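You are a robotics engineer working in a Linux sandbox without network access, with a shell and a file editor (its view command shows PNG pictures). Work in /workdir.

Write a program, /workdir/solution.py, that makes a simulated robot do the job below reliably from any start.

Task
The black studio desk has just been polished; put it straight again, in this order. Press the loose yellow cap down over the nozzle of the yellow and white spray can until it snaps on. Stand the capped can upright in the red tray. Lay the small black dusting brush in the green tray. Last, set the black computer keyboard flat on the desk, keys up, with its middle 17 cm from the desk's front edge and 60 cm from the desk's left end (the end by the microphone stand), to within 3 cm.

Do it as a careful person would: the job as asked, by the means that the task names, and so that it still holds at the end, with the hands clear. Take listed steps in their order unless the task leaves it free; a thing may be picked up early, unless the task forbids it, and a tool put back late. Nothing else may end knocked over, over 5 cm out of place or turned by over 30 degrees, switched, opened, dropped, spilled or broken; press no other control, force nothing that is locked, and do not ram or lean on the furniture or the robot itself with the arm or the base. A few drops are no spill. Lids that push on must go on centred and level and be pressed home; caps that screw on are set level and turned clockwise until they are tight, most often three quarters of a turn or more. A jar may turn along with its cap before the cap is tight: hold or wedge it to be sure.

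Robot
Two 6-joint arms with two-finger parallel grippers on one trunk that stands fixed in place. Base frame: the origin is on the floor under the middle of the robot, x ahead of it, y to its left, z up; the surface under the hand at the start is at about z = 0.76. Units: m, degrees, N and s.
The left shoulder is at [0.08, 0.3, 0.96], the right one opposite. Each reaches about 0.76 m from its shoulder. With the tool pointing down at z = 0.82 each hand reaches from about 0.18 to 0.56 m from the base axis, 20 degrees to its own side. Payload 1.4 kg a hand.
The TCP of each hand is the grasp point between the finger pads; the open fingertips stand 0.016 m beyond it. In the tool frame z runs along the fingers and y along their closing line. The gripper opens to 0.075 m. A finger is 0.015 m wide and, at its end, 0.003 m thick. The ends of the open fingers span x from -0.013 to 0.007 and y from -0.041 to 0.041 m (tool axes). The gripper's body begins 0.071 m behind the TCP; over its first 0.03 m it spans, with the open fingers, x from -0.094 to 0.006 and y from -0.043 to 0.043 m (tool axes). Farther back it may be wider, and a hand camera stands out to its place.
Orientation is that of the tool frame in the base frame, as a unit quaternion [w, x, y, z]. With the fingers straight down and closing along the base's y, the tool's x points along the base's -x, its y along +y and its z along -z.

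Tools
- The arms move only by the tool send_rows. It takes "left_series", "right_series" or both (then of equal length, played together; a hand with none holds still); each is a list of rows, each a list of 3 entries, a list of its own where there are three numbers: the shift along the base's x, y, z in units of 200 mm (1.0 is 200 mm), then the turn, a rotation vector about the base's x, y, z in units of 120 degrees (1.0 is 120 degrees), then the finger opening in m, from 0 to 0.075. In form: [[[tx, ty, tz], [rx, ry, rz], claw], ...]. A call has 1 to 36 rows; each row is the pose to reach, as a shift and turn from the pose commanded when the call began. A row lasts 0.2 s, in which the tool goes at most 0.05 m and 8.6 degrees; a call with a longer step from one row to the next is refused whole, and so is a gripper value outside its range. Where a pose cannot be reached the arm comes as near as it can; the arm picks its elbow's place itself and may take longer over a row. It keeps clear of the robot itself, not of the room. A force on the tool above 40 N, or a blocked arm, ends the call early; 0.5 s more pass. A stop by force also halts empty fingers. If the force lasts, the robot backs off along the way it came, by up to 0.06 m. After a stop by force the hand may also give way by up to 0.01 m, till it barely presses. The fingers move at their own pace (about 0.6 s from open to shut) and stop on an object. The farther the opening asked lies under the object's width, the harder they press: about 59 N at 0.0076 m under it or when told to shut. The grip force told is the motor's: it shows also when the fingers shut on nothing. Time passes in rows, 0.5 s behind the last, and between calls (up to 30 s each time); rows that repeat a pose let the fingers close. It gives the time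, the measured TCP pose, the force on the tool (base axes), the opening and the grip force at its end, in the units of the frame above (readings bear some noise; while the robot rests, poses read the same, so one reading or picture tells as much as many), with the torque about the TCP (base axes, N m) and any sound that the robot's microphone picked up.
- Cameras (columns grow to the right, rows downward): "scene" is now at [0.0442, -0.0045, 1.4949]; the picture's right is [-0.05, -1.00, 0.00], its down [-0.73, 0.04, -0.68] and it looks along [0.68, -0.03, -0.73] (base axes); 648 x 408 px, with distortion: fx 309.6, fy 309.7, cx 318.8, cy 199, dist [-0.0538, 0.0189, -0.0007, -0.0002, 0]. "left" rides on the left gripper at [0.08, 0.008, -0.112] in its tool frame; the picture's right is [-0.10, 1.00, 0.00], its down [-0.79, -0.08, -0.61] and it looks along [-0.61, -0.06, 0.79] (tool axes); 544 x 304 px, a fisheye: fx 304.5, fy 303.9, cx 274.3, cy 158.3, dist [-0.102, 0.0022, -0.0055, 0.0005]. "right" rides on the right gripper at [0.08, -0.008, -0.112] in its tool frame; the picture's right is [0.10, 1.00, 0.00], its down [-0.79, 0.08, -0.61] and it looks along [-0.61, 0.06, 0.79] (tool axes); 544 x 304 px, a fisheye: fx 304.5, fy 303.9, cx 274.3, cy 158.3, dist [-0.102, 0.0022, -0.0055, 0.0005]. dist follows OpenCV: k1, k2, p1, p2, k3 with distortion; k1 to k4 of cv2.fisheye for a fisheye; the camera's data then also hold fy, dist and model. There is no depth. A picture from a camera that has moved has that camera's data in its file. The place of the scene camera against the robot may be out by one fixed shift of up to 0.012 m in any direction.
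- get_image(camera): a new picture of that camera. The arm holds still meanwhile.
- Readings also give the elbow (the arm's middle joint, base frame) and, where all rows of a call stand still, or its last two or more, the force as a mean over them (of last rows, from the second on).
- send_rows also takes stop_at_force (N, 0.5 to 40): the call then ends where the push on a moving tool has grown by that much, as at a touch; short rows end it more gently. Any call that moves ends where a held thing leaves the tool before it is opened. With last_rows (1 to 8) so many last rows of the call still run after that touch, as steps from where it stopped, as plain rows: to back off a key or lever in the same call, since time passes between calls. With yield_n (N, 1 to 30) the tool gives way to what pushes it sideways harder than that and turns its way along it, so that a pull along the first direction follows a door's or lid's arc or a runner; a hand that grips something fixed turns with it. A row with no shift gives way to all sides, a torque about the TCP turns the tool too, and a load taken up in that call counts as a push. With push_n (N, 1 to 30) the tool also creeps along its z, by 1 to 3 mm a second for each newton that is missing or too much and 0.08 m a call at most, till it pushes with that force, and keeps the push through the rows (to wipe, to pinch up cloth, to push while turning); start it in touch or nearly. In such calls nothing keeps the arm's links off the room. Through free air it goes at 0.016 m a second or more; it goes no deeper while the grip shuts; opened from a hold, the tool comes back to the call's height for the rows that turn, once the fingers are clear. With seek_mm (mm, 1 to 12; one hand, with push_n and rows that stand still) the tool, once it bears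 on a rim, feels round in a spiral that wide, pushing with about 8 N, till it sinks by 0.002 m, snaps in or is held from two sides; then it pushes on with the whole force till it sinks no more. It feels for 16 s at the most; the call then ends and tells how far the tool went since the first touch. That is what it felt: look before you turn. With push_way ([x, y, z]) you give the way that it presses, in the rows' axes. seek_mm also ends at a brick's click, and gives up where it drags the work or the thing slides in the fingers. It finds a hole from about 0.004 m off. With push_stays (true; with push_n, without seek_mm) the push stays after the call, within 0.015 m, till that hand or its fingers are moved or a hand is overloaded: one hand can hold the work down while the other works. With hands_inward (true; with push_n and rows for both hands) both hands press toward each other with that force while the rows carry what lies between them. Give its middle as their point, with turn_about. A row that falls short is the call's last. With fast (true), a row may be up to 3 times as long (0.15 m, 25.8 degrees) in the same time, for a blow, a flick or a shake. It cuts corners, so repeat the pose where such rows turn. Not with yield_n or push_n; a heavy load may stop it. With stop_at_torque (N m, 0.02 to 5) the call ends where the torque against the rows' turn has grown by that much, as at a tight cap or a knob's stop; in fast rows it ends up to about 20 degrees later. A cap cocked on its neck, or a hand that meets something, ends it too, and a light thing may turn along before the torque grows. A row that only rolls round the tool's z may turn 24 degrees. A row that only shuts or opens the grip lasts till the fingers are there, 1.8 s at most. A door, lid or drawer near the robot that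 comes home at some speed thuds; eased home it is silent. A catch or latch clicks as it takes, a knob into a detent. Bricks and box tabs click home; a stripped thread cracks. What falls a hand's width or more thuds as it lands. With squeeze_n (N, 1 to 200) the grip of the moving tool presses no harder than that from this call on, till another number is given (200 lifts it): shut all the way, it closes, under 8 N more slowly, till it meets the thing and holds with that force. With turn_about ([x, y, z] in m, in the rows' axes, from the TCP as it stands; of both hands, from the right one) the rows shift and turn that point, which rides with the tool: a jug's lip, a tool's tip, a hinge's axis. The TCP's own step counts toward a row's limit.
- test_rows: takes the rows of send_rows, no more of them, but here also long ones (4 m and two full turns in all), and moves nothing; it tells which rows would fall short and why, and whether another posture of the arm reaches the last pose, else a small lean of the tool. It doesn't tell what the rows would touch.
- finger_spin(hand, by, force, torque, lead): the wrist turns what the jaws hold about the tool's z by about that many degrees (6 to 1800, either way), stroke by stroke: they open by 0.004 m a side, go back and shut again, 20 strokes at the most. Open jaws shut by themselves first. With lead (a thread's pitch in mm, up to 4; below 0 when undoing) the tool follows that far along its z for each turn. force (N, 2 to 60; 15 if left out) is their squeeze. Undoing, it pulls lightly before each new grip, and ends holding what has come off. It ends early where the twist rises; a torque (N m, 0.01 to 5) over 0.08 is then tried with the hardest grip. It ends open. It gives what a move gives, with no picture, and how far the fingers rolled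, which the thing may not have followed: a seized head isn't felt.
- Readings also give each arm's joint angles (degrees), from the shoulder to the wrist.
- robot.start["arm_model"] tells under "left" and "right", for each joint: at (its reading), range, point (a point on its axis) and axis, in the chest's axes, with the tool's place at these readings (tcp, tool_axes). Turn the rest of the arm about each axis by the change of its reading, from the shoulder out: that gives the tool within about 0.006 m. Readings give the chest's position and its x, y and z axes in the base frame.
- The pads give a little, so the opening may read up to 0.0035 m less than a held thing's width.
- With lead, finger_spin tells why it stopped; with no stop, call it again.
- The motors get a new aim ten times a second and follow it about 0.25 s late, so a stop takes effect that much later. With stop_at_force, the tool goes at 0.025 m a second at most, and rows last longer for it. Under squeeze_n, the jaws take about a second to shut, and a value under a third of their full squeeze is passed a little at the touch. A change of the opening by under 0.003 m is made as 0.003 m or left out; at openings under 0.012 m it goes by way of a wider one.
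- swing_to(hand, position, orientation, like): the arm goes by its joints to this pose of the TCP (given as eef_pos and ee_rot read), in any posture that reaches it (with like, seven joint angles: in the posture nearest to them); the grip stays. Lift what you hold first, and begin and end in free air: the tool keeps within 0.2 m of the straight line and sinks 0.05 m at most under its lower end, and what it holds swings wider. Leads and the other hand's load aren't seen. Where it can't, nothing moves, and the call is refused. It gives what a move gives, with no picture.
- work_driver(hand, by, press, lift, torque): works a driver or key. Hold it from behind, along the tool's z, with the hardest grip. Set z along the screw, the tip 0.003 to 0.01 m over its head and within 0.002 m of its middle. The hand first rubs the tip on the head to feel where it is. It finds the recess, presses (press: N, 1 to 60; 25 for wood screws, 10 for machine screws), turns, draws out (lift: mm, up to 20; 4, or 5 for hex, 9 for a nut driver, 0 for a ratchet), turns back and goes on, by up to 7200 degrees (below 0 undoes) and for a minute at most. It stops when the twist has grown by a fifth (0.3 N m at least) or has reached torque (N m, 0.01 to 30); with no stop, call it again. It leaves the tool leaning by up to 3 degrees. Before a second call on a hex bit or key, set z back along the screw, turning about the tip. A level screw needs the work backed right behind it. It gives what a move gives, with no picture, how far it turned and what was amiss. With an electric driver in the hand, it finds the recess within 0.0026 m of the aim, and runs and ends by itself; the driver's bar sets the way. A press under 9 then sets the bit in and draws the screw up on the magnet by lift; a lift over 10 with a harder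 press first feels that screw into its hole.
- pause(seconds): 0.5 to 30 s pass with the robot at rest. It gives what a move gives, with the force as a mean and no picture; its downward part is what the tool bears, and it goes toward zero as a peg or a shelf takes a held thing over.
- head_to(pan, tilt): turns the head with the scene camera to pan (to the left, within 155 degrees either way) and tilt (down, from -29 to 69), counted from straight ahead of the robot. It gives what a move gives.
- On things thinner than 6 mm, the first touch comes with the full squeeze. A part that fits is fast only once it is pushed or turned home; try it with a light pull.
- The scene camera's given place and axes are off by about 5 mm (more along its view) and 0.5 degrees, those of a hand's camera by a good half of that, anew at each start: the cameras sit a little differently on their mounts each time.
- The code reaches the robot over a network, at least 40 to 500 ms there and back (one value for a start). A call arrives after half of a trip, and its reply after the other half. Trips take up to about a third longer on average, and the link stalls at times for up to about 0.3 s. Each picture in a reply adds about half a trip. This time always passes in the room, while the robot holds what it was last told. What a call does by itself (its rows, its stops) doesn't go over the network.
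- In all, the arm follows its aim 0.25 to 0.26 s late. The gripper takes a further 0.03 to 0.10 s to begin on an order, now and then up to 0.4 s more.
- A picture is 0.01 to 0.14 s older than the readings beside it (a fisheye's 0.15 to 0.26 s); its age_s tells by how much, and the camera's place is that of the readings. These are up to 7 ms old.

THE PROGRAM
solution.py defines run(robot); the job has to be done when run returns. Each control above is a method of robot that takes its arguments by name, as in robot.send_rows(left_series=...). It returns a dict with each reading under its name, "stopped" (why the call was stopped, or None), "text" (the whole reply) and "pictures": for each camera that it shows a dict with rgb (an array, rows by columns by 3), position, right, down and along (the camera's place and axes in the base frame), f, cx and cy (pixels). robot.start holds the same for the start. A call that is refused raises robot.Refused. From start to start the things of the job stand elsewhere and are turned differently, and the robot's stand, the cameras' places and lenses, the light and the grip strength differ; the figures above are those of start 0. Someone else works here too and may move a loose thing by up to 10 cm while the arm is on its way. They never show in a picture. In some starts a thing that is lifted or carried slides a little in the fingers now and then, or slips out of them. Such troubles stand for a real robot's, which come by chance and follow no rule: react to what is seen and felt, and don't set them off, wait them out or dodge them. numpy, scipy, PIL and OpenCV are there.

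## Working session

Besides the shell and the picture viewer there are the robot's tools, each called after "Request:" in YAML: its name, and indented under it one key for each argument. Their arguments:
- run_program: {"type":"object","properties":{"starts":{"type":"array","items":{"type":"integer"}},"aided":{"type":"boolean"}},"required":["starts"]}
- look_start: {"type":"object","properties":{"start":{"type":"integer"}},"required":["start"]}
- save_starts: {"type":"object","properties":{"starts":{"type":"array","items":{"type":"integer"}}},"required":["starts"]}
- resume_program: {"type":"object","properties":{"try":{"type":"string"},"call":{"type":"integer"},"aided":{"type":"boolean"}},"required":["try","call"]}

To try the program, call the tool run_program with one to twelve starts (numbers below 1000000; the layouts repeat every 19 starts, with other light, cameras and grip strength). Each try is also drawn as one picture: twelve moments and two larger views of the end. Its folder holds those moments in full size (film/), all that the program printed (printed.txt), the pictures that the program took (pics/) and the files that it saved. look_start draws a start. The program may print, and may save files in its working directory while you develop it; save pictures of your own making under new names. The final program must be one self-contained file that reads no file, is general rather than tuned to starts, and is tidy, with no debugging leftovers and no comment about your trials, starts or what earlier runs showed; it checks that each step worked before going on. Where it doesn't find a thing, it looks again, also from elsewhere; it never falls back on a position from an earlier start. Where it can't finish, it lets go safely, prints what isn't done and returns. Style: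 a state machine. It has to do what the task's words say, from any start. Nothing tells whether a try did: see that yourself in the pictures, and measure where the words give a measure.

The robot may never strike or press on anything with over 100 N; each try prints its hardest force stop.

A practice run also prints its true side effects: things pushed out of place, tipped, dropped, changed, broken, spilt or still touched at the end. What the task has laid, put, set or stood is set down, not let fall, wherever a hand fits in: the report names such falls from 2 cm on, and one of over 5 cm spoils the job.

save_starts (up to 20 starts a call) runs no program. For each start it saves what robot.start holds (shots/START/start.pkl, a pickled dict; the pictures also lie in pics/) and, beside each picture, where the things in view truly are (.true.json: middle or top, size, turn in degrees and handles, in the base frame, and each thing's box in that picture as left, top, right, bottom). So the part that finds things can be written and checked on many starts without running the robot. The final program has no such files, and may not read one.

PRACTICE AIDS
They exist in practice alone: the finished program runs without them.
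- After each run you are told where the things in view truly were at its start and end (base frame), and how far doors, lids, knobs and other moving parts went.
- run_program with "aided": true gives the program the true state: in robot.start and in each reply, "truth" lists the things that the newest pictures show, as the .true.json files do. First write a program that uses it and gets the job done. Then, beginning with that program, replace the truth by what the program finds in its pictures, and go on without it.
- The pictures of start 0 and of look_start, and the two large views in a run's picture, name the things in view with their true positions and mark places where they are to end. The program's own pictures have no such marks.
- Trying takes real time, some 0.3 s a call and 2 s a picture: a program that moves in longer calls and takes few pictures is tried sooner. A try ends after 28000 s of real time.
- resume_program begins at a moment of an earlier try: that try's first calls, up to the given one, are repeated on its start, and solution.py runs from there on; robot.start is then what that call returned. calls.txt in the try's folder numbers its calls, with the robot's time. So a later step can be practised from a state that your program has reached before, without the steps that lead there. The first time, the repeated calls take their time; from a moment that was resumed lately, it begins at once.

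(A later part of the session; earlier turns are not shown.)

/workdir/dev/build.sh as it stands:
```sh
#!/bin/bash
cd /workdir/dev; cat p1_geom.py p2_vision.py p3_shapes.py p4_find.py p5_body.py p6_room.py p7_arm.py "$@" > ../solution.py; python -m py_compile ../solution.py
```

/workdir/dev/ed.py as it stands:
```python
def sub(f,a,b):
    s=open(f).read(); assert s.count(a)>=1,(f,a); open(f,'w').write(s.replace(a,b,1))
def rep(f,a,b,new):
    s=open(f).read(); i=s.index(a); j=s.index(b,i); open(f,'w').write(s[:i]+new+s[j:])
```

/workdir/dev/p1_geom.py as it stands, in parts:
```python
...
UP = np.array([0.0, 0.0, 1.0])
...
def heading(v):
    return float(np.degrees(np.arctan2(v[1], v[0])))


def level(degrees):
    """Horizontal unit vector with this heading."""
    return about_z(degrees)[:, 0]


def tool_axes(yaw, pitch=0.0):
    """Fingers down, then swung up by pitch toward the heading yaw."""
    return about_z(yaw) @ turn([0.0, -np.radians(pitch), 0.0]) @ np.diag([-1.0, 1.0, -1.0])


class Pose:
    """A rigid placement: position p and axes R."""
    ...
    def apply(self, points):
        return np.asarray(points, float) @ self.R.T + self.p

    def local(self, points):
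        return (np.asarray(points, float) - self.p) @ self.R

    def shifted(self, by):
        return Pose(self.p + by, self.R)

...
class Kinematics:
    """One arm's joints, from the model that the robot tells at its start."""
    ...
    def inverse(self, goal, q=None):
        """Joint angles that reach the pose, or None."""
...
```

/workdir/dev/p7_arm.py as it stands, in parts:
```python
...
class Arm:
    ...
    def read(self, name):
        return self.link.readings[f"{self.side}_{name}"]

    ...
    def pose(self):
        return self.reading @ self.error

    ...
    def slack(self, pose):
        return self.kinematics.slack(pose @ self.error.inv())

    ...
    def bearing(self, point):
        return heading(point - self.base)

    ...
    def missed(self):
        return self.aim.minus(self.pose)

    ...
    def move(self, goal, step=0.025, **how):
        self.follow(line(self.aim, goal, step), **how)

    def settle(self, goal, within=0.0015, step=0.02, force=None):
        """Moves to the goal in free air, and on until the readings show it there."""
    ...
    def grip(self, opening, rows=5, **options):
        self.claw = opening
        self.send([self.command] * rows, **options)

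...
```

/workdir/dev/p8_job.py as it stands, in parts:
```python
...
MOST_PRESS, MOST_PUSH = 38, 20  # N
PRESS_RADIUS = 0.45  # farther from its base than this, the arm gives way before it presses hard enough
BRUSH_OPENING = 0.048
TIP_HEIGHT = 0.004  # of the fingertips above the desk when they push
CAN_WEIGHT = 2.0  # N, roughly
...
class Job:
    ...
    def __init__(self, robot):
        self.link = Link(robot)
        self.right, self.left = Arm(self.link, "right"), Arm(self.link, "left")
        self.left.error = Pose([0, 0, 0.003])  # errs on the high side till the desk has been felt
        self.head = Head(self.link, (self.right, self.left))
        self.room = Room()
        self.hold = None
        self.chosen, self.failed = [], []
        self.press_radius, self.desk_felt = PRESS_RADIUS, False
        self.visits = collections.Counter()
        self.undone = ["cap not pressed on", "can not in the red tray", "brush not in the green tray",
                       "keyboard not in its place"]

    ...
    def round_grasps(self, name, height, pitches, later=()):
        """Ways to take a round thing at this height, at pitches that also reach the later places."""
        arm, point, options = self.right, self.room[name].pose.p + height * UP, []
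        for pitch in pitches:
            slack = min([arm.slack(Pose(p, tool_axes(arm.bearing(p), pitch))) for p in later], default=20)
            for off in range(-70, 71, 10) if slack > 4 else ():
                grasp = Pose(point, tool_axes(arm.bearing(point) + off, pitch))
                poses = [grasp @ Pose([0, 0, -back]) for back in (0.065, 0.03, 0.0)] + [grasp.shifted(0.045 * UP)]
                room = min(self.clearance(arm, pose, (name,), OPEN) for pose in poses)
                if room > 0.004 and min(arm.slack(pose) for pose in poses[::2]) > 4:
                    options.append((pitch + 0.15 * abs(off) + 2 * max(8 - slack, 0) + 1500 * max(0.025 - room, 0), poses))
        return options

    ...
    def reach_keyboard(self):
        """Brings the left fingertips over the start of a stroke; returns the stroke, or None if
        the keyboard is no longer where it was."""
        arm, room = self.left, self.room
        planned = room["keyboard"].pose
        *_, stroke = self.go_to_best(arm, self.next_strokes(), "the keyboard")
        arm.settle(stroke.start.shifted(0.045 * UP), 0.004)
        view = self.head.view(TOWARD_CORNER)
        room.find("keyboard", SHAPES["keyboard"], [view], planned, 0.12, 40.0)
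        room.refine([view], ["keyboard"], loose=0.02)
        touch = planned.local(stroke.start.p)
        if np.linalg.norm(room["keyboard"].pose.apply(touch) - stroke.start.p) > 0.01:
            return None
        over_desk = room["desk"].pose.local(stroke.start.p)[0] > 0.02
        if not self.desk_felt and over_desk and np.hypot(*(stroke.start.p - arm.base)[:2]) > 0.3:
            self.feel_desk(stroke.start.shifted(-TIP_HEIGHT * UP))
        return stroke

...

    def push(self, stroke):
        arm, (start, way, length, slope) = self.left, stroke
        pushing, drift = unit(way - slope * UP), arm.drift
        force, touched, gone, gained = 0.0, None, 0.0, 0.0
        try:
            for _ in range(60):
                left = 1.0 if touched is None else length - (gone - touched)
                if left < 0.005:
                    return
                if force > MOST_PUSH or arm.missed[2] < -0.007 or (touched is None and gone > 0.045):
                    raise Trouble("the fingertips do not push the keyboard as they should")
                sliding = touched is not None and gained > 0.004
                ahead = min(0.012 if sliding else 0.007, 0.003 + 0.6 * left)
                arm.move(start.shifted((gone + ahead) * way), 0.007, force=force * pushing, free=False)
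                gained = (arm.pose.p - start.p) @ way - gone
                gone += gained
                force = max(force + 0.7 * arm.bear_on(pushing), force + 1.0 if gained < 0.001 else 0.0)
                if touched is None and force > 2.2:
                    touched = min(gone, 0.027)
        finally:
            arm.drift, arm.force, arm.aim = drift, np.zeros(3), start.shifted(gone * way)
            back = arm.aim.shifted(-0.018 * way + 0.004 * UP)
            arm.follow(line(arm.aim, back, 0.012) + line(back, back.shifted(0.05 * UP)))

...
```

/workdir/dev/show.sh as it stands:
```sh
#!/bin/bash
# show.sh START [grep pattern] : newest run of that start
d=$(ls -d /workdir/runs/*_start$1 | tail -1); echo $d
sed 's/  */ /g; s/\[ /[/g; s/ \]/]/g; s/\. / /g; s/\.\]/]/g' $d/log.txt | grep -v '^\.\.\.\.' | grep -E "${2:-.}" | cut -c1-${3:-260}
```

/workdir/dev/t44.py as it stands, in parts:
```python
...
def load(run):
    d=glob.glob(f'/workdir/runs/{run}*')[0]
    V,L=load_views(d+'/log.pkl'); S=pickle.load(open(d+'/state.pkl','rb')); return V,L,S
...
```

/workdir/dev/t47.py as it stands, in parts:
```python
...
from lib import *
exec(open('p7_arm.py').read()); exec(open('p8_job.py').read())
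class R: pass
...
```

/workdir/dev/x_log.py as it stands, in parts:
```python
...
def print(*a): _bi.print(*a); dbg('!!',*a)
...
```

Request:
run_program:
  starts: [4,5,8,42,43]

```text
start 4: the program ran to its end; ended at 95 s after 58 calls; force stops 0; side effects: none; picture: runs/026_start4/film.png
truly, at the start (base frame, m): furniture polish can middle [0.474, -0.115, 0.857], turned 51.0 degrees; reject tray top [0.48, -0.23, 0.763], turned -90.0 degrees; dusting brush middle [0.295, -0.258, 0.777], turned 131.0 degrees; tested tray top [0.43, -0.35, 0.763], turned 0.0 degrees; computer keyboard middle [0.393, 0.314, 0.768], turned -91.0 degrees; studio desk middle [0.66, -0.622, 0.384], turned -90.0 degrees; open bracket key middle [0.401, 0.3, 0.784], slid to -0.0 (shut 0.0, open 0.004); quote key middle [0.383, 0.295, 0.784], slid to -0.0 (shut 0.0, open 0.004); p key middle [0.402, 0.319, 0.784], slid to -0.0 (shut 0.0, open 0.004); semicolon key middle [0.383, 0.314, 0.784], slid to -0.0 (shut 0.0, open 0.004); close bracket key middle [0.401, 0.281, 0.784], slid to -0.0 (shut 0.0, open 0.004); minus key middle [0.42, 0.309, 0.784], slid to -0.0 (shut 0.0, open 0.004); equals key middle [0.42, 0.29, 0.784], slid to -0.0 (shut 0.0, open 0.004); slash key middle [0.364, 0.305, 0.784], slid to -0.0 (shut 0.0, open 0.004); l key middle [0.383, 0.333, 0.784], slid to -0.0 (shut 0.0, open 0.004); zero key middle [0.42, 0.328, 0.784], slid to -0.0 (shut 0.0, open 0.004)
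truly, at the end (base frame, m): furniture polish can middle [0.474, -0.115, 0.857], turned 51.0 degrees; reject tray top [0.48, -0.23, 0.763], turned -90.0 degrees; dusting brush middle [0.295, -0.258, 0.777], turned 131.0 degrees; tested tray top [0.43, -0.35, 0.763], turned 0.0 degrees; computer keyboard middle [0.393, 0.314, 0.768], turned -91.0 degrees; studio desk middle [0.66, -0.622, 0.384], turned -90.0 degrees; tested tray middle [0.43, -0.35, 0.772], turned 0.0 degrees; reject tray middle [0.48, -0.23, 0.772], turned -90.0 degrees; control key middle [0.348, 0.513, 0.784], slid to -0.0 (shut 0.0, open 0.004); shift key middle [0.367, 0.504, 0.784], slid to -0.0 (shut 0.0, open 0.004); system key middle [0.348, 0.49, 0.784], slid to -0.0 (shut 0.0, open 0.004); caps key middle [0.386, 0.508, 0.784], slid to -0.0 (shut 0.0, open 0.004); charging plug middle [0.549, -0.253, 0.763], turned -100.0 degrees; tab key middle [0.404, 0.51, 0.784], slid to -0.0 (shut 0.0, open 0.004); tilde key middle [0.423, 0.515, 0.784], slid to -0.0 (shut 0.0, open 0.004); alt key middle [0.348, 0.467, 0.784], slid to -0.0 (shut 0.0, open 0.004)
truly, parts that move: open bracket key slides from 0 (shut) to 4 (open) mm: -0 at the start, -0 to -0 on the way, -0 at the end; quote key slides from 0 (shut) to 4 (open) mm: -0 at the start, -0 to -0 on the way, -0 at the end; p key slides from 0 (shut) to 4 (open) mm: -0 at the start, -0 to -0 on the way, -0 at the end; semicolon key slides from 0 (shut) to 4 (open) mm: -0 at the start, -0 to -0 on the way, -0 at the end; close bracket key slides from 0 (shut) to 4 (open) mm: -0 at the start, -0 to -0 on the way, -0 at the end; minus key slides from 0 (shut) to 4 (open) mm: -0 at the start, -0 to -0 on the way, -0 at the end; equals key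 slides from 0 (shut) to 4 (open) mm: -0 at the start, -0 to -0 on the way, -0 at the end; slash key slides from 0 (shut) to 4 (open) mm: -0 at the start, -0 to -0 on the way, -0 at the end

start 5: the program ran to its end; ended at 94 s after 54 calls; force stops 0; side effects: none; picture: runs/026_start5/film.png
truly, at the start (base frame, m): furniture polish can middle [0.489, -0.066, 0.857], turned 153.0 degrees; reject tray top [0.48, -0.18, 0.763], turned -90.0 degrees; dusting brush middle [0.334, -0.142, 0.777], turned -29.0 degrees; tested tray top [0.43, -0.3, 0.763], turned 0.0 degrees; computer keyboard middle [0.406, 0.415, 0.768], turned -91.0 degrees; studio desk middle [0.66, -0.572, 0.384], turned -90.0 degrees; page down key middle [0.413, 0.293, 0.784], slid to -0.0 (shut 0.0, open 0.004); end key middle [0.413, 0.312, 0.784], slid to -0.0 (shut 0.0, open 0.004); up key middle [0.376, 0.313, 0.784], slid to -0.0 (shut 0.0, open 0.004); keypad four key middle [0.394, 0.27, 0.784], slid to -0.0 (shut 0.0, open 0.004); keypad seven key middle [0.413, 0.27, 0.784], slid to -0.0 (shut 0.0, open 0.004); page up key middle [0.432, 0.293, 0.784], slid to -0.0 (shut 0.0, open 0.004); delete key middle [0.413, 0.331, 0.784], slid to -0.0 (shut 0.0, open 0.004); home key middle [0.432, 0.312, 0.784], slid to -0.0 (shut 0.0, open 0.004); keypad one key middle [0.375, 0.27, 0.784], slid to -0.0 (shut 0.0, open 0.004); right key middle [0.357, 0.294, 0.784], slid to -0.0 (shut 0.0, open 0.004)
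truly, at the end (base frame, m): furniture polish can middle [0.489, -0.066, 0.857], turned 153.0 degrees; reject tray top [0.48, -0.18, 0.763], turned -90.0 degrees; dusting brush middle [0.334, -0.142, 0.777], turned -29.0 degrees; tested tray top [0.43, -0.3, 0.763], turned 0.0 degrees; computer keyboard middle [0.406, 0.415, 0.768], turned -91.0 degrees; studio desk middle [0.66, -0.572, 0.384], turned -90.0 degrees; control key middle [0.361, 0.614, 0.784], slid to -0.0 (shut 0.0, open 0.004); system key middle [0.361, 0.591, 0.784], slid to -0.0 (shut 0.0, open 0.004); shift key middle [0.38, 0.605, 0.784], slid to -0.0 (shut 0.0, open 0.004); alt key middle [0.361, 0.568, 0.784], slid to -0.0 (shut 0.0, open 0.004); tested tray middle [0.43, -0.3, 0.772], turned 0.0 degrees; caps key middle [0.399, 0.609, 0.784], slid to -0.0 (shut 0.0, open 0.004); z key middle [0.379, 0.574, 0.784], slid to -0.0 (shut 0.0, open 0.004); a key middle [0.398, 0.583, 0.784], slid to -0.0 (shut 0.0, open 0.004); x key middle [0.379, 0.556, 0.784], slid to -0.0 (shut 0.0, open 0.004); tab key middle [0.417, 0.611, 0.784], slid to -0.0 (shut 0.0, open 0.004)
truly, parts that move: page down key slides from 0 (shut) to 4 (open) mm: -0 at the start, -0 to -0 on the way, -0 at the end; end key slides from 0 (shut) to 4 (open) mm: -0 at the start, -0 to -0 on the way, -0 at the end; up key slides from 0 (shut) to 4 (open) mm: -0 at the start, -0 to -0 on the way, -0 at the end; keypad four key slides from 0 (shut) to 4 (open) mm: -0 at the start, -0 to -0 on the way, -0 at the end; keypad seven key slides from 0 (shut) to 4 (open) mm: -0 at the start, -0 to -0 on the way, -0 at the end; page up key slides from 0 (shut) to 4 (open) mm: -0 at the start, -0 to -0 on the way, -0 at the end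; delete key slides from 0 (shut) to 4 (open) mm: -0 at the start, -0 to -0 on the way, -0 at the end; home key slides from 0 (shut) to 4 (open) mm: -0 at the start, -0 to -0 on the way, -0 at the end

start 8: the program ran to its end; ended at 92 s after 56 calls; force stops 0; side effects: none; picture: runs/026_start8/film.png
truly, at the start (base frame, m): furniture polish can middle [0.467, -0.065, 0.857], turned 86.0 degrees; reject tray top [0.48, -0.18, 0.763], turned -90.0 degrees; dusting brush middle [0.309, -0.257, 0.777], turned -137.0 degrees; tested tray top [0.43, -0.3, 0.763], turned 0.0 degrees; computer keyboard middle [0.394, 0.339, 0.768], turned -91.0 degrees; studio desk middle [0.66, -0.572, 0.384], turned -90.0 degrees; close bracket key middle [0.402, 0.306, 0.784], slid to -0.0 (shut 0.0, open 0.004); enter key middle [0.383, 0.29, 0.784], slid to -0.0 (shut 0.0, open 0.004); backslash key middle [0.402, 0.283, 0.784], slid to -0.0 (shut 0.0, open 0.004); backspace key middle [0.421, 0.287, 0.784], slid to -0.0 (shut 0.0, open 0.004); quote key middle [0.384, 0.32, 0.784], slid to -0.0 (shut 0.0, open 0.004); open bracket key middle [0.402, 0.325, 0.784], slid to -0.0 (shut 0.0, open 0.004); equals key middle [0.421, 0.315, 0.784], slid to -0.0 (shut 0.0, open 0.004); right shift key middle [0.365, 0.295, 0.784], slid to -0.0 (shut 0.0, open 0.004); semicolon key middle [0.384, 0.339, 0.784], slid to -0.0 (shut 0.0, open 0.004); delete key middle [0.401, 0.255, 0.784], slid to -0.0 (shut 0.0, open 0.004)
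truly, at the end (base frame, m): furniture polish can middle [0.467, -0.065, 0.857], turned 86.0 degrees; reject tray top [0.48, -0.18, 0.763], turned -90.0 degrees; dusting brush middle [0.309, -0.257, 0.777], turned -137.0 degrees; tested tray top [0.43, -0.3, 0.763], turned 0.0 degrees; computer keyboard middle [0.394, 0.339, 0.768], turned -91.0 degrees; studio desk middle [0.66, -0.572, 0.384], turned -90.0 degrees; tested tray middle [0.43, -0.3, 0.772], turned 0.0 degrees; control key middle [0.349, 0.538, 0.784], slid to -0.0 (shut 0.0, open 0.004); shift key middle [0.368, 0.529, 0.784], slid to -0.0 (shut 0.0, open 0.004); system key middle [0.349, 0.515, 0.784], slid to -0.0 (shut 0.0, open 0.004); caps key middle [0.387, 0.533, 0.784], slid to -0.0 (shut 0.0, open 0.004); tab key middle [0.405, 0.535, 0.784], slid to -0.0 (shut 0.0, open 0.004); reject tray middle [0.48, -0.18, 0.772], turned -90.0 degrees; alt key middle [0.349, 0.492, 0.784], slid to -0.0 (shut 0.0, open 0.004); z key middle [0.367, 0.498, 0.784], slid to -0.0 (shut 0.0, open 0.004); a key middle [0.386, 0.507, 0.784], slid to -0.0 (shut 0.0, open 0.004)
truly, parts that move: close bracket key slides from 0 (shut) to 4 (open) mm: -0 at the start, -0 to -0 on the way, -0 at the end; enter key slides from 0 (shut) to 4 (open) mm: -0 at the start, -0 to -0 on the way, -0 at the end; backslash key slides from 0 (shut) to 4 (open) mm: -0 at the start, -0 to -0 on the way, -0 at the end; backspace key slides from 0 (shut) to 4 (open) mm: -0 at the start, -0 to -0 on the way, -0 at the end; quote key slides from 0 (shut) to 4 (open) mm: -0 at the start, -0 to -0 on the way, -0 at the end; open bracket key slides from 0 (shut) to 4 (open) mm: -0 at the start, -0 to -0 on the way, -0 at the end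; equals key slides from 0 (shut) to 4 (open) mm: -0 at the start, -0 to -0 on the way, -0 at the end; right shift key slides from 0 (shut) to 4 (open) mm: -0 at the start, -0 to -0 on the way, -0 at the end

start 42: the program ran to its end; ended at 93 s after 58 calls; force stops 0; side effects: none; picture: runs/026_start42/film.png
truly, at the start (base frame, m): furniture polish can middle [0.474, -0.115, 0.857], turned 51.0 degrees; reject tray top [0.48, -0.23, 0.763], turned -90.0 degrees; dusting brush middle [0.295, -0.258, 0.777], turned 131.0 degrees; tested tray top [0.43, -0.35, 0.763], turned 0.0 degrees; computer keyboard middle [0.393, 0.314, 0.768], turned -91.0 degrees; studio desk middle [0.66, -0.622, 0.384], turned -90.0 degrees; open bracket key middle [0.401, 0.3, 0.784], slid to -0.0 (shut 0.0, open 0.004); quote key middle [0.383, 0.295, 0.784], slid to -0.0 (shut 0.0, open 0.004); p key middle [0.402, 0.319, 0.784], slid to -0.0 (shut 0.0, open 0.004); semicolon key middle [0.383, 0.314, 0.784], slid to -0.0 (shut 0.0, open 0.004); close bracket key middle [0.401, 0.281, 0.784], slid to -0.0 (shut 0.0, open 0.004); minus key middle [0.42, 0.309, 0.784], slid to -0.0 (shut 0.0, open 0.004); equals key middle [0.42, 0.29, 0.784], slid to -0.0 (shut 0.0, open 0.004); slash key middle [0.364, 0.305, 0.784], slid to -0.0 (shut 0.0, open 0.004); l key middle [0.383, 0.333, 0.784], slid to -0.0 (shut 0.0, open 0.004); zero key middle [0.42, 0.328, 0.784], slid to -0.0 (shut 0.0, open 0.004)
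truly, at the end (base frame, m): furniture polish can middle [0.474, -0.115, 0.857], turned 51.0 degrees; reject tray top [0.48, -0.23, 0.763], turned -90.0 degrees; dusting brush middle [0.295, -0.258, 0.777], turned 131.0 degrees; tested tray top [0.43, -0.35, 0.763], turned 0.0 degrees; computer keyboard middle [0.393, 0.314, 0.768], turned -91.0 degrees; studio desk middle [0.66, -0.622, 0.384], turned -90.0 degrees; tested tray middle [0.43, -0.35, 0.772], turned 0.0 degrees; reject tray middle [0.48, -0.23, 0.772], turned -90.0 degrees; control key middle [0.348, 0.513, 0.784], slid to -0.0 (shut 0.0, open 0.004); shift key middle [0.367, 0.504, 0.784], slid to -0.0 (shut 0.0, open 0.004); system key middle [0.348, 0.49, 0.784], slid to -0.0 (shut 0.0, open 0.004); caps key middle [0.386, 0.508, 0.784], slid to -0.0 (shut 0.0, open 0.004); charging plug middle [0.549, -0.253, 0.763], turned -100.0 degrees; tab key middle [0.404, 0.51, 0.784], slid to -0.0 (shut 0.0, open 0.004); tilde key middle [0.423, 0.515, 0.784], slid to -0.0 (shut 0.0, open 0.004); alt key middle [0.348, 0.467, 0.784], slid to -0.0 (shut 0.0, open 0.004)
truly, parts that move: open bracket key slides from 0 (shut) to 4 (open) mm: -0 at the start, -0 to -0 on the way, -0 at the end; quote key slides from 0 (shut) to 4 (open) mm: -0 at the start, -0 to -0 on the way, -0 at the end; p key slides from 0 (shut) to 4 (open) mm: -0 at the start, -0 to -0 on the way, -0 at the end; semicolon key slides from 0 (shut) to 4 (open) mm: -0 at the start, -0 to -0 on the way, -0 at the end; close bracket key slides from 0 (shut) to 4 (open) mm: -0 at the start, -0 to -0 on the way, -0 at the end; minus key slides from 0 (shut) to 4 (open) mm: -0 at the start, -0 to -0 on the way, -0 at the end; equals key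 slides from 0 (shut) to 4 (open) mm: -0 at the start, -0 to -0 on the way, -0 at the end; slash key slides from 0 (shut) to 4 (open) mm: -0 at the start, -0 to -0 on the way, -0 at the end

start 43: the program ran to its end; ended at 94 s after 54 calls; force stops 0; side effects: none; picture: runs/026_start43/film.png
truly, at the start (base frame, m): furniture polish can middle [0.489, -0.066, 0.857], turned 153.0 degrees; reject tray top [0.48, -0.18, 0.763], turned -90.0 degrees; dusting brush middle [0.334, -0.142, 0.777], turned -29.0 degrees; tested tray top [0.43, -0.3, 0.763], turned 0.0 degrees; computer keyboard middle [0.406, 0.415, 0.768], turned -91.0 degrees; studio desk middle [0.66, -0.572, 0.384], turned -90.0 degrees; page down key middle [0.413, 0.293, 0.784], slid to -0.0 (shut 0.0, open 0.004); end key middle [0.413, 0.312, 0.784], slid to -0.0 (shut 0.0, open 0.004); keypad four key middle [0.394, 0.27, 0.784], slid to -0.0 (shut 0.0, open 0.004); up key middle [0.376, 0.313, 0.784], slid to -0.0 (shut 0.0, open 0.004); keypad seven key middle [0.413, 0.27, 0.784], slid to -0.0 (shut 0.0, open 0.004); page up key middle [0.432, 0.293, 0.784], slid to -0.0 (shut 0.0, open 0.004); keypad one key middle [0.375, 0.27, 0.784], slid to -0.0 (shut 0.0, open 0.004); home key middle [0.432, 0.312, 0.784], slid to -0.0 (shut 0.0, open 0.004); delete key middle [0.413, 0.331, 0.784], slid to -0.0 (shut 0.0, open 0.004); num key middle [0.431, 0.27, 0.784], slid to -0.0 (shut 0.0, open 0.004)
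truly, at the end (base frame, m): furniture polish can middle [0.489, -0.066, 0.857], turned 153.0 degrees; reject tray top [0.48, -0.18, 0.763], turned -90.0 degrees; dusting brush middle [0.334, -0.142, 0.777], turned -29.0 degrees; tested tray top [0.43, -0.3, 0.763], turned 0.0 degrees; computer keyboard middle [0.406, 0.415, 0.768], turned -91.0 degrees; studio desk middle [0.66, -0.572, 0.384], turned -90.0 degrees; control key middle [0.361, 0.614, 0.784], slid to -0.0 (shut 0.0, open 0.004); system key middle [0.361, 0.591, 0.784], slid to -0.0 (shut 0.0, open 0.004); shift key middle [0.38, 0.605, 0.784], slid to -0.0 (shut 0.0, open 0.004); alt key middle [0.361, 0.568, 0.784], slid to -0.0 (shut 0.0, open 0.004); tested tray middle [0.43, -0.3, 0.772], turned 0.0 degrees; caps key middle [0.399, 0.609, 0.784], slid to -0.0 (shut 0.0, open 0.004); z key middle [0.379, 0.574, 0.784], slid to -0.0 (shut 0.0, open 0.004); a key middle [0.398, 0.583, 0.784], slid to -0.0 (shut 0.0, open 0.004); x key middle [0.379, 0.556, 0.784], slid to -0.0 (shut 0.0, open 0.004); tab key middle [0.417, 0.611, 0.784], slid to -0.0 (shut 0.0, open 0.004)
truly, parts that move: page down key slides from 0 (shut) to 4 (open) mm: -0 at the start, -0 to -0 on the way, -0 at the end; end key slides from 0 (shut) to 4 (open) mm: -0 at the start, -0 to -0 on the way, -0 at the end; keypad four key slides from 0 (shut) to 4 (open) mm: -0 at the start, -0 to -0 on the way, -0 at the end; up key slides from 0 (shut) to 4 (open) mm: -0 at the start, -0 to -0 on the way, -0 at the end; keypad seven key slides from 0 (shut) to 4 (open) mm: -0 at the start, -0 to -0 on the way, -0 at the end; page up key slides from 0 (shut) to 4 (open) mm: -0 at the start, -0 to -0 on the way, -0 at the end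; keypad one key slides from 0 (shut) to 4 (open) mm: -0 at the start, -0 to -0 on the way, -0 at the end; home key slides from 0 (shut) to 4 (open) mm: -0 at the start, -0 to -0 on the way, -0 at the end
```

```bash
cd /workdir/runs; for d in 026_*; do echo $d; cat $d/out.txt; done
```

```text
026_start4
r0.20 b-4 f90: -0.4/5 -0.5/10 -0.9/15
r0.20 b-4 f-90: -2.3/8 -2.4/10 -2.2/15
r0.20 b6 f0: -1.2/4 -1.4/10 -1.6/14
r0.25 b15 f90: -1.1/4 -1.3/9 -1.5/14
r0.30 b-4 f90: 0.6/9 0.4/11 0.2/13
r0.41 b-4 f90: 2.8/8 2.7/9 2.5/10
r0.41 b15 f0: 1.5/8 1.3/10 1.1/12
026_start42
r0.20 b-4 f90: -0.3/3 -0.5/8 -0.6/13
r0.20 b-4 f-90: -2.1/5 -2.3/11 -2.5/14
r0.20 b6 f0: -1.1/8 -1.3/11 -1.6/14
r0.25 b15 f90: -1.6/7 -1.6/11 -1.9/15
r0.30 b-4 f90: 0.7/7 0.5/11 0.5/12
r0.41 b-4 f90: 2.9/7 2.6/9 2.4/10
r0.41 b15 f0: 1.8/7 1.6/8 1.4/9
026_start43
r0.20 b-4 f90: 0.4/2 -0.5/10 -0.8/14
r0.20 b-4 f-90: -0.2/9 -0.7/12 -1.0/15
r0.20 b6 f0: -0.4/5 -0.5/8 -1.0/12
r0.25 b15 f90: 4.0/9 3.7/16
r0.30 b-4 f90: -0.1/7 -0.4/10 -1.0/11
r0.41 b-4 f90: 0.3/6 0.1/8 -0.2/9
r0.41 b15 f0: 1.8/8 1.9/10 1.6/12
026_start5
r0.20 b-4 f90: -0.2/7 -0.6/11 -0.9/16
r0.20 b-4 f-90: -0.0/6 -0.6/9 -1.0/13
r0.20 b6 f0: -0.6/8 -0.9/11 -1.1/14
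r0.25 b15 f90: 4.1/11 3.9/15
r0.30 b-4 f90: -0.7/8 -0.7/11 -0.9/12
r0.41 b-4 f90: 0.2/8 0.1/7 -0.3/10
r0.41 b15 f0: 2.1/9 1.8/10 1.6/10
026_start8
r0.20 b-4 f90: -1.6/8 -1.8/12 -2.0/16
r0.20 b-4 f-90: -0.4/3 -0.7/9 -0.9/14
r0.20 b6 f0: -0.9/8 -1.1/11 -1.3/15
r0.25 b15 f90: -2.3/6 -2.5/10 -2.8/16
r0.30 b-4 f90: -0.7/7 -1.1/10 -1.0/12
r0.41 b-4 f90: 1.3/6 1.0/9 0.9/10
r0.41 b15 f0: 1.6/9 1.3/11 1.1/12
```

```bash
cd /workdir/dev; python - <<'P'
from ed import *
f='p8_job.py'
sub(f,"TIP_HEIGHT = 0.004 ","TIP_HEIGHT = 0.005 ")
sub(f,"        self.left.error = Pose([0, 0, 0.003])  # errs on the high side till the desk has been felt\n","")
sub(f,"        self.press_radius, self.desk_felt = PRESS_RADIUS, False\n","        self.press_radius, self.failed_pushes = PRESS_RADIUS, 0\n")
rep(f,"        touch = planned.local(stroke.start.p)\n","    def push(self, stroke):",'''        moved = room["keyboard"].pose.apply(planned.local(stroke.start.p)) - stroke.start.p
        return stroke if np.linalg.norm(moved) < 0.01 else None

    def feel_desk(self, touching):
        """Lowers the left fingertips lightly onto the desk; returns how far above this pose they meet it."""
        arm = self.left
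        arm.settle(touching.shifted(0.012 * UP), 0.003, 0.012)
        for depth in (-0.003, 0.001, 0.005, 0.009):
            arm.move(touching.shifted(-depth * UP), 0.004, force=-3 * UP, free=False)
            if arm.read("ft_force")[2] > 10:
                break
        above, arm.aim = arm.pose.p[2] - touching.p[2], arm.pose
        arm.move(touching.shifted(0.012 * UP), force=(0, 0, 0))
        return above if abs(above) < 0.008 else 0.0

    def shift_keyboard(self):
        """One straight push, along the keyboard's length or across it. Where it begins in front
        of the desk, so that its height cannot be felt, a failed push is followed by one at another."""
        arm = self.left
        arm.grip(0.0, 3, squeeze_n=20)
        stroke = self.reach_keyboard()
        if stroke is None:
            return "survey"
        if self.room["desk"].pose.local(stroke.start.apply([0, 0, 0.016]))[0] > 0.012:
            start = stroke.start.shifted(self.feel_desk(stroke.start.shifted(-TIP_HEIGHT * UP)) * UP)
        else:
            start = stroke.start.shifted((0.0, -0.003, 0.003)[self.failed_pushes % 3] * UP)
        try:
            arm.settle(start, 0.0015, 0.012)
            self.push(stroke._replace(start=start))
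        except Trouble:
            self.failed_pushes += 1
            raise
        return "survey"

''')
sub(f,"""                if force > MOST_PUSH or arm.missed[2] < -0.007 or (touched is None and gone > 0.045):
""","""                rides_up = arm.missed[2] < -0.007 or arm.read("ft_force")[2] > 15
                if force > MOST_PUSH or rides_up or (touched is None and gone > 0.045):
""")
P
cat ed.py; grep -n "def push" -B3 -A3 p8_job.py; ./show.sh 21 '.' 190 | awk '/== take_cap/{f=1} f' | awk '/== take_brush/{exit} {print}' | grep -v '^ L' | head -90
```

```text
def sub(f,a,b):
    s=open(f).read(); assert s.count(a)>=1,(f,a); open(f,'w').write(s.replace(a,b,1))
def rep(f,a,b,new):
    s=open(f).read(); i=s.index(a); j=s.index(b,i); open(f,'w').write(s[:i]+new+s[j:])
597-            raise
598-        return "survey"
599-
600:    def push(self, stroke):
601-        arm, (start, way, length, slope) = self.left, stroke
602-        pushing, drift = unit(way - slope * UP), arm.drift
603-        force, touched, gone, gained = 0.0, None, 0.0, 0.0
== take_cap 16 t 25.0
== fetch_can 16 t 25.0
 18 r [383 -192 953] miss [0.4 -0.9 -0.7 -0.2 0.2 -0.1] w75.0
 21 r [402 -186 922] miss [1.7 0.7 2.8 0.4 -0.6 0.2] w75.0
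 22 r [405 -184 925] miss [-1.3 -1 -0.5 0.1 0.2 -0.2] w75.0
 25 r [421 -180 901] miss [1 0.9 0.6 -0.1 0 -0] w75.0
 29 r [418 -181 921] miss [4.4 1.5 5.9 0.2 -1.6 -0.1] w56.0
== put_down 32 t 47.1
 33 r [421 -241 929] miss [1 -0 -1 0.3 -0.1 -0.4] w56.0
 36 r [421 -241 913] miss [1.1 0.4 3.3 -0.2 -0.6 0.5] w56.0
 37 r [423 -241 907] miss [-1.3 0.1 -1.9 -0 0.4 0.2] w56.0
 38 r [423 -240 902] miss [-0.8 -0.7 -0.8 0.1 -0.1 -0] F [-0 -0 -3] w56.0
 39 r [424 -241 903] miss [-1 1.3 -1 0.1 0.4 0.3] w56.0
 41 r [392 -244 954] miss [-7 -1.4 -7 -0.3 1.9 0] w75.0
== survey 42 t 62.8
 43 r [319 -451 1004] miss [0.8 1.2 -4 0.6 0.3 0.1] w75.0
 S {'can': (419, -245, 143), 'cap': (407, -101, 162), 'red tray': (540, -233, -87), 'green tray': (486, -351, -1), 'brush': (352, -366, 5), 'desk': (307, 801, 0), 'keyboard': (388, 267, -1)}
== take_cap 51 t 77.4
 53 r [385 -110 850] miss [2.9 -2.2 0.5 -0.5 -0.1 0.1] w75.0
 57 r [398 -108 817] miss [0 2.6 1 0.6 -0.1 -0.2] w75.0
 58 r [399 -106 817] miss [-0.7 0.7 0.6 0.1 -0 -0.3] w75.0
 61 r [406 -101 789] miss [0.4 0.2 0.2 -0.1 -0.1 0] w75.0
 65 r [408 -100 825] miss [-0.5 -0.6 3.6 0.1 -0.3 -0.1] w51.8
== bring_cap 68 t 104.0
 69 r [362 -251 997] miss [1.2 -0.3 -0.8 0.2 0.2 0.2] w51.4
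 72 r [424 -242 998] miss [-0.2 -0.1 -1 0.1 0.4 0.2] w51.4
 75 r [423 -244 968] miss [0.2 1.1 0.5 -0.2 -0.6 0] w55.1
== seat_cap 76 t 117.0
 78 r [423 -243 968] miss [0.4 0.4 -1.1 0 0.5 -0.2] w55.1
 79 r [424 -243 966] miss [-1.2 -0.2 1.5 -0.1 -0.3 0] w55.1
 80 r [421 -243 967] miss [1.9 -0.2 -0 0.1 -0.1 0.1] w55.1
 81 r [424 -242 967] miss [-1.2 -0.4 -0.1 -0.1 0.5 0] w55.1
 82 r [424 -243 967] miss [-1.1 -0.1 0 -0.1 0.1 0.1] w55.1
 83 r [422 -243 959] miss [1.3 0.2 -1.8 0.2 -0.2 0.1] F [-0 -0 -2] w55.1
== press_cap 86 t 127.2
 87 r [421 -245 961] miss [0.6 0.7 -0.5 0.2 -0.1 -0.1] F [-0 -0 -4] ft [4.0, 0.9, 4.3] lag [11.8 2.1] w54.9
 88 r [421 -245 960] miss [1.1 0.9 -0.2 0 -0.1 0.1] F [-0 -0 -6] ft [1.4, 0.4, 4.4] lag [17.2 3.3] w54.9
 89 r [421 -244 960] miss [1 -0.3 0.6 0.2 -0.3 -0.1] F [-0 -0 -8] ft [1.4, -0.9, 7.2] lag [23.1 4.9] w54.9
 90 r [420 -245 960] miss [1.3 0.5 0.7 0.1 -0.2 -0] F [-0 -0 -10] ft [2.3, -0.2, 8.5] lag [28.3 5.7] w54.9
 91 r [421 -244 958] miss [1 0.3 1.8 0.2 -0.5 0.2] F [-0 -0 -12] ft [-2.0, 0.1, 9.2] lag [34 7.3] w54.9
 92 r [420 -244 959] miss [1.2 0.2 1.6 0.1 -0.5 -0.3] F [-0 -0 -14] ft [0.5, -0.1, 10.2] lag [33.5 7] w54.9
 93 r [420 -244 958] miss [1.2 0.3 2 0.1 -0.5 -0.1] F [-0 -0 -16] ft [3.9, 0.1, 13.6] lag [39.4 8.2] w54.9
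 94 r [420 -244 958] miss [1.5 -0.6 2.2 0.1 -0.4 -0.1] F [-0 -0 -18] ft [3.0, 0.5, 15.4] lag [45.4 9.7] w54.9
 95 r [420 -245 958] miss [1.7 0.9 2.6 0.1 -0.5 0.2] F [-0 -0 -20] ft [2.9, 0.4, 17.6] lag [50.9 11] w54.9
 ** 96 ['heard: snap']
 96 r [419 -244 957] miss [2.4 0.2 3.3 0.2 -0.6 -0.1] F [-0 -0 -22] ft [3.0, 1.3, 18.4] lag [56.1 12.3] w54.9
 97 r [420 -245 958] miss [1.7 0.5 0 0.1 -0.2 -0] F [-0 -0 -13.2] ft [2.6, 0.6, 11.0] lag [32.6 6.9] w54.9
 98 r [419 -245 959] miss [2.8 0.6 -1.1 0.4 -0.2 0] F [-0 -0 -6.6] ft [-0.4, -0.4, 5.9] lag [12.5 2.7] w55.0
 99 r [420 -246 960] miss [1.6 2 -1.4 0.4 -0.2 0.1] w54.9
== lift_can 102 t 147.8
 102 r [422 -244 974] miss [-0.8 0.5 -2.5 0.2 0.5 0.1] F [0 0 2] w54.9
 105 r [420 -244 1006] miss [0.4 -0.1 -0.1 -0.3 0.2 -0.2] F [0 0 2] w54.9
== stand_can 106 t 154.3
!! stand_can: no clear way to the red tray
== back_off 106 t 154.3
 106 r [421 -244 1020] miss [-0.3 -0 0 0 0.2 -0.2] F [0 0 2] w54.9
== survey 107 t 155.9
 108 r [321 -448 1014] miss [0.6 -0.8 0.1 -0.2 -0.7 -0.1] F [0 0 2] w54.9
 S {'can': (317, -449, -30), 'desk': (309, 802, 0), 'keyboard': (389, 267, -1), 'red tray': (541, -233, -90), 'green tray': (486, -353, 0), 'brush': (352, -366, 5)} off [0.0864 -0.066] spare
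== stand_can 113 t 164.8
 113 r [321 -448 1014] miss [0.8 -0.7 0.2 -0.2 -0.7 -0.1] F [0 0 2] w54.9 every row is in reach
!! stand_can: the right arm cannot reach
== back_off 114 t 164.8
 114 r [322 -448 1020] miss [-0.6 -0.3 -0 0.1 -0.1 -0.1] F [0 0 2] w54.9
== survey 115 t 169.3
 S {'can': (317, -449, -30), 'desk': (308, 802, 0), 'keyboard': (389, 267, -1), 'red tray': (541, -234, -90), 'green tray': (485, -350, 0), 'brush': (352, -366, 5)} off [0.0863 -0.0661] spar
== stand_can 119 t 174.7
 120 r [548 -232 1006] miss [-6.4 0.6 -0.8 -0.3 1.5 0.6] F [0 0 2] w54.9
 123 r [535 -233 987] miss [6.2 1.7 6.3 0.5 -2.3 -0.1] F [0 0 2] w54.9
 124 r [540 -231 998] miss [0.4 0.3 -5 -0.3 0.7 -0.2] F [0 0 2] w54.9
 125 r [542 -231 999] miss [-1.1 -0.3 -5.9 0.1 0.9 -0.1] F [0 0 2] w54.9
 126 r [541 -231 989] miss [-0 -0.3 4.7 0.1 -0.8 -0.1] F [0 0 2] w54.9
 127 r [540 -231 994] miss [0.5 -0.2 -0.7 -0.1 -0.1 -0.1] F [0 0 2] w54.9
 130 r [540 -230 979] miss [0.3 -0.2 0.1 0.1 -0.2 0.1] F [0 0 2] w54.9
 131 r [540 -231 966] miss [0.1 1 -0.1 0.1 0.3 -0.1] F [0 0 2] w54.9
 132 r [537 -230 962] miss [3.2 -0.5 -0.2 -0.1 0 -0.1] F [-0 -0 -3] w54.9
 133 r [536 -230 963] miss [1.3 -0.2 -0.8 0 0.5 0] w54.9
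 135 r [521 -236 1025] miss [-0.7 -1.6 -5.7 -0.4 1.6 0.1] w74.9
== survey 136 t 201.2
 137 r [318 -450 998] miss [2.1 0.3 2.1 -0.5 -0.8 0] w74.9
 S {'desk': (308, 802, 0), 'keyboard': (388, 267, -1), 'can': (537, -231, 151), 'red tray': (538, -233, -88), 'green tray': (485, -349, -1), 'brush': (351, -365, 5)} off [0.0863 -0.0661] spa
```

```bash
cd /workdir/dev; cat t41.py | head -40; cat > t55.py <<'P'
from lib import *
st=pickle.load(open('/workdir/shots/2/start.pkl','rb'))
K=Kinematics(st['arm_model']['right'],np.array(st['chest position'])); print(K.range)
for x,y in ((.48,-.18),(.53,-.23),(.53,-.13),(.58,-.18),(.58,-.23)):
  p=np.array([x,y,1.005]); b=heading(p-[.08,-.3,0])
  print(x,y)
  for pitch in (20,25,30,35,40,45):
    print('  ',pitch,[round(K.slack(Pose(p,tool_axes(b+o,pitch))),1) for o in (-15,0,15,25)],K.inverse(Pose(p,tool_axes(b,pitch))))
P
python t55.py
```

```text
from lib import *
exec(open('p7_arm.py').read()); exec(open('p8_job.py').read())
class R: pass
def job_of(s):
    r=R(); r.start=pickle.load(open(f'/workdir/shots/{s}/start.pkl','rb')); j=Job(r)
    T=json.load(open(glob.glob(f'/workdir/shots/{s}/pics/*scene*.true.json')[0]))['things']; t=true_things(T)
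    c=t['corner']; t.setdefault('cap',on_desk(c.p[0]+.1,c.p[1]-.905))
    for k,n in dict(corner='desk',red='red tray',green='green tray',can='can',cap='cap',brush='brush',keyboard='keyboard').items():
        p=t[k]
        if k=='keyboard': p=Pose(p.p,about_z(p.yaw+90))
        j.room.things[n]=Thing(SHAPES[n],p)
    return j
if __name__=='__main__':
  for s in range(19):
    j=job_of(s); j.room.things.pop('cap'); j.room.things['can']=Thing(SHAPES['capped can'],j.room['red tray'].pose)
    o=j.brush_grasps(); b=j.room['brush'].pose
    best={}
    for c,p in o:
        pitch=round(np.degrees(np.arccos(-p[2].R[2,2])),-1); best[pitch]=min(best.get(pitch,999),round(c-0.4*abs(pitch-10)))
    print(s,b.p[:2],round(wrap(b.yaw-j.right.bearing(b.p),180)),best)
[[-148.  173.]
 [ -88.  118.]
 [   2.  175.]
 [ -88.   88.]
 [   2.  178.]
 [-118.  118.]]
0.48 -0.18
   20 [18.1, 18.9, 17.9, 16.2] [15.9283 29.4294 61.4843 69.0626 89.7373 -0.7309]
   25 [26.6, 27.7, 26.4, 24.2] [15.8994 23.6268 71.0758 60.2817 89.6626 -0.7312]
   30 [33.3, 33.8, 33.2, 31.9] [15.8692 18.4519 79.6458 51.8902 89.5855 -0.7248]
   35 [37.2, 37.8, 37.1, 35.9] [15.8378 13.7683 87.5209 43.7002 89.5063 -0.7114]
   40 [40.8, 41.4, 40.7, 39.4] [15.8043  9.5243 94.866  35.6033 89.4267 -0.6911]
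   45 [44.2, 44.9, 44.1, 42.6] [ 15.7691   5.6874 101.8066  27.5063  89.3447  -0.6617]
0.53 -0.23
   20 [9.1, 10.3, 9.0, 6.7] [ 8.4658 42.796  39.4928 77.6883 89.8738 -0.3595]
   25 [20.8, 21.4, 20.7, 18.2] [ 8.4535 34.3904 54.748  65.8348 89.8382 -0.3581]
   30 [26.3, 27.0, 26.3, 25.1] [ 8.4406 28.0719 66.0243 55.8847 89.8005 -0.3536]
   35 [31.1, 31.8, 31.0, 29.7] [ 8.4271 22.7408 75.6096 46.6325 89.7629 -0.3456]
   40 [35.3, 36.1, 35.3, 33.8] [ 8.4134 18.1053 84.158  37.7194 89.7252 -0.3338]
   45 [39.2, 40.0, 39.1, 37.6] [ 8.3997 14.0499 91.9738 28.9579 89.6878 -0.318 ]
0.53 -0.13
   20 [-1.0, -1.0, -1.0, -1.0] None
   25 [12.5, 13.5, 12.3, 10.2] [19.842  43.732  38.9338 72.308  89.6416 -0.7795]
   30 [20.7, 21.5, 20.4, 18.7] [19.8236 35.1256 55.0655 59.7666 89.5574 -0.7589]
   35 [26.4, 27.3, 26.4, 24.5] [19.7956 28.9906 66.5047 49.4772 89.475  -0.7389]
   40 [31.3, 32.1, 31.2, 29.4] [19.7701 23.8907 76.2141 39.871  89.394  -0.708 ]
   45 [35.6, 36.4, 35.4, 33.6] [19.7444 19.5595 84.8077 30.6099 89.316  -0.67  ]
0.58 -0.18
   20 [-1.0, -1.0, -1.0, -1.0] None
   25 [-1.0, -1.0, -1.0, -1.0] None
   30 [6.3, 8.9, 6.0, -1.0] [12.9562 49.5854 29.8583 70.4787 89.7323 -0.4731]
   35 [17.9, 19.1, 17.6, 15.0] [12.9407 39.2541 50.1186 55.5857 89.6845 -0.4604]
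   40 [24.4, 25.5, 24.3, 22.0] [12.9287 32.7319 62.9702 44.2685 89.6333 -0.4389]
   45 [29.7, 30.7, 29.5, 27.4] [12.9201 27.6215 73.3981 33.9466 89.5873 -0.4086]
0.58 -0.23
   20 [-1.0, -1.0, -1.0, -1.0] None
   25 [-1.0, -1.0, -1.0, -1.0] None
   30 [11.9, 13.3, 11.8, 8.4] [ 7.6451 44.7698 38.6089 66.5953 89.8398 -0.287 ]
   35 [20.5, 21.5, 20.4, 18.1] [ 7.6354 36.307  54.9818 53.6855 89.8108 -0.2794]
   40 [26.4, 27.4, 26.3, 24.4] [ 7.627  30.2756 66.7721 42.927  89.7804 -0.2682]
   45 [31.3, 32.3, 31.3, 29.4] [ 7.6203 25.4218 76.6179 32.9293 89.7525 -0.2519]
```

```bash
cd /workdir/dev; python - <<'P'
from ed import *
f='p8_job.py'
sub(f,"""            slack = min([arm.slack(Pose(p, tool_axes(arm.bearing(p), pitch))) for p in later], default=20)
""","""            slack = min([arm.slack(Pose(p + 0.02 * level(arm.bearing(p)), tool_axes(arm.bearing(p), pitch)))
                         for p in later], default=20)
""")
P
./build.sh p8_job.py x_log.py x_dbg.py
```

```text
(no output)
```

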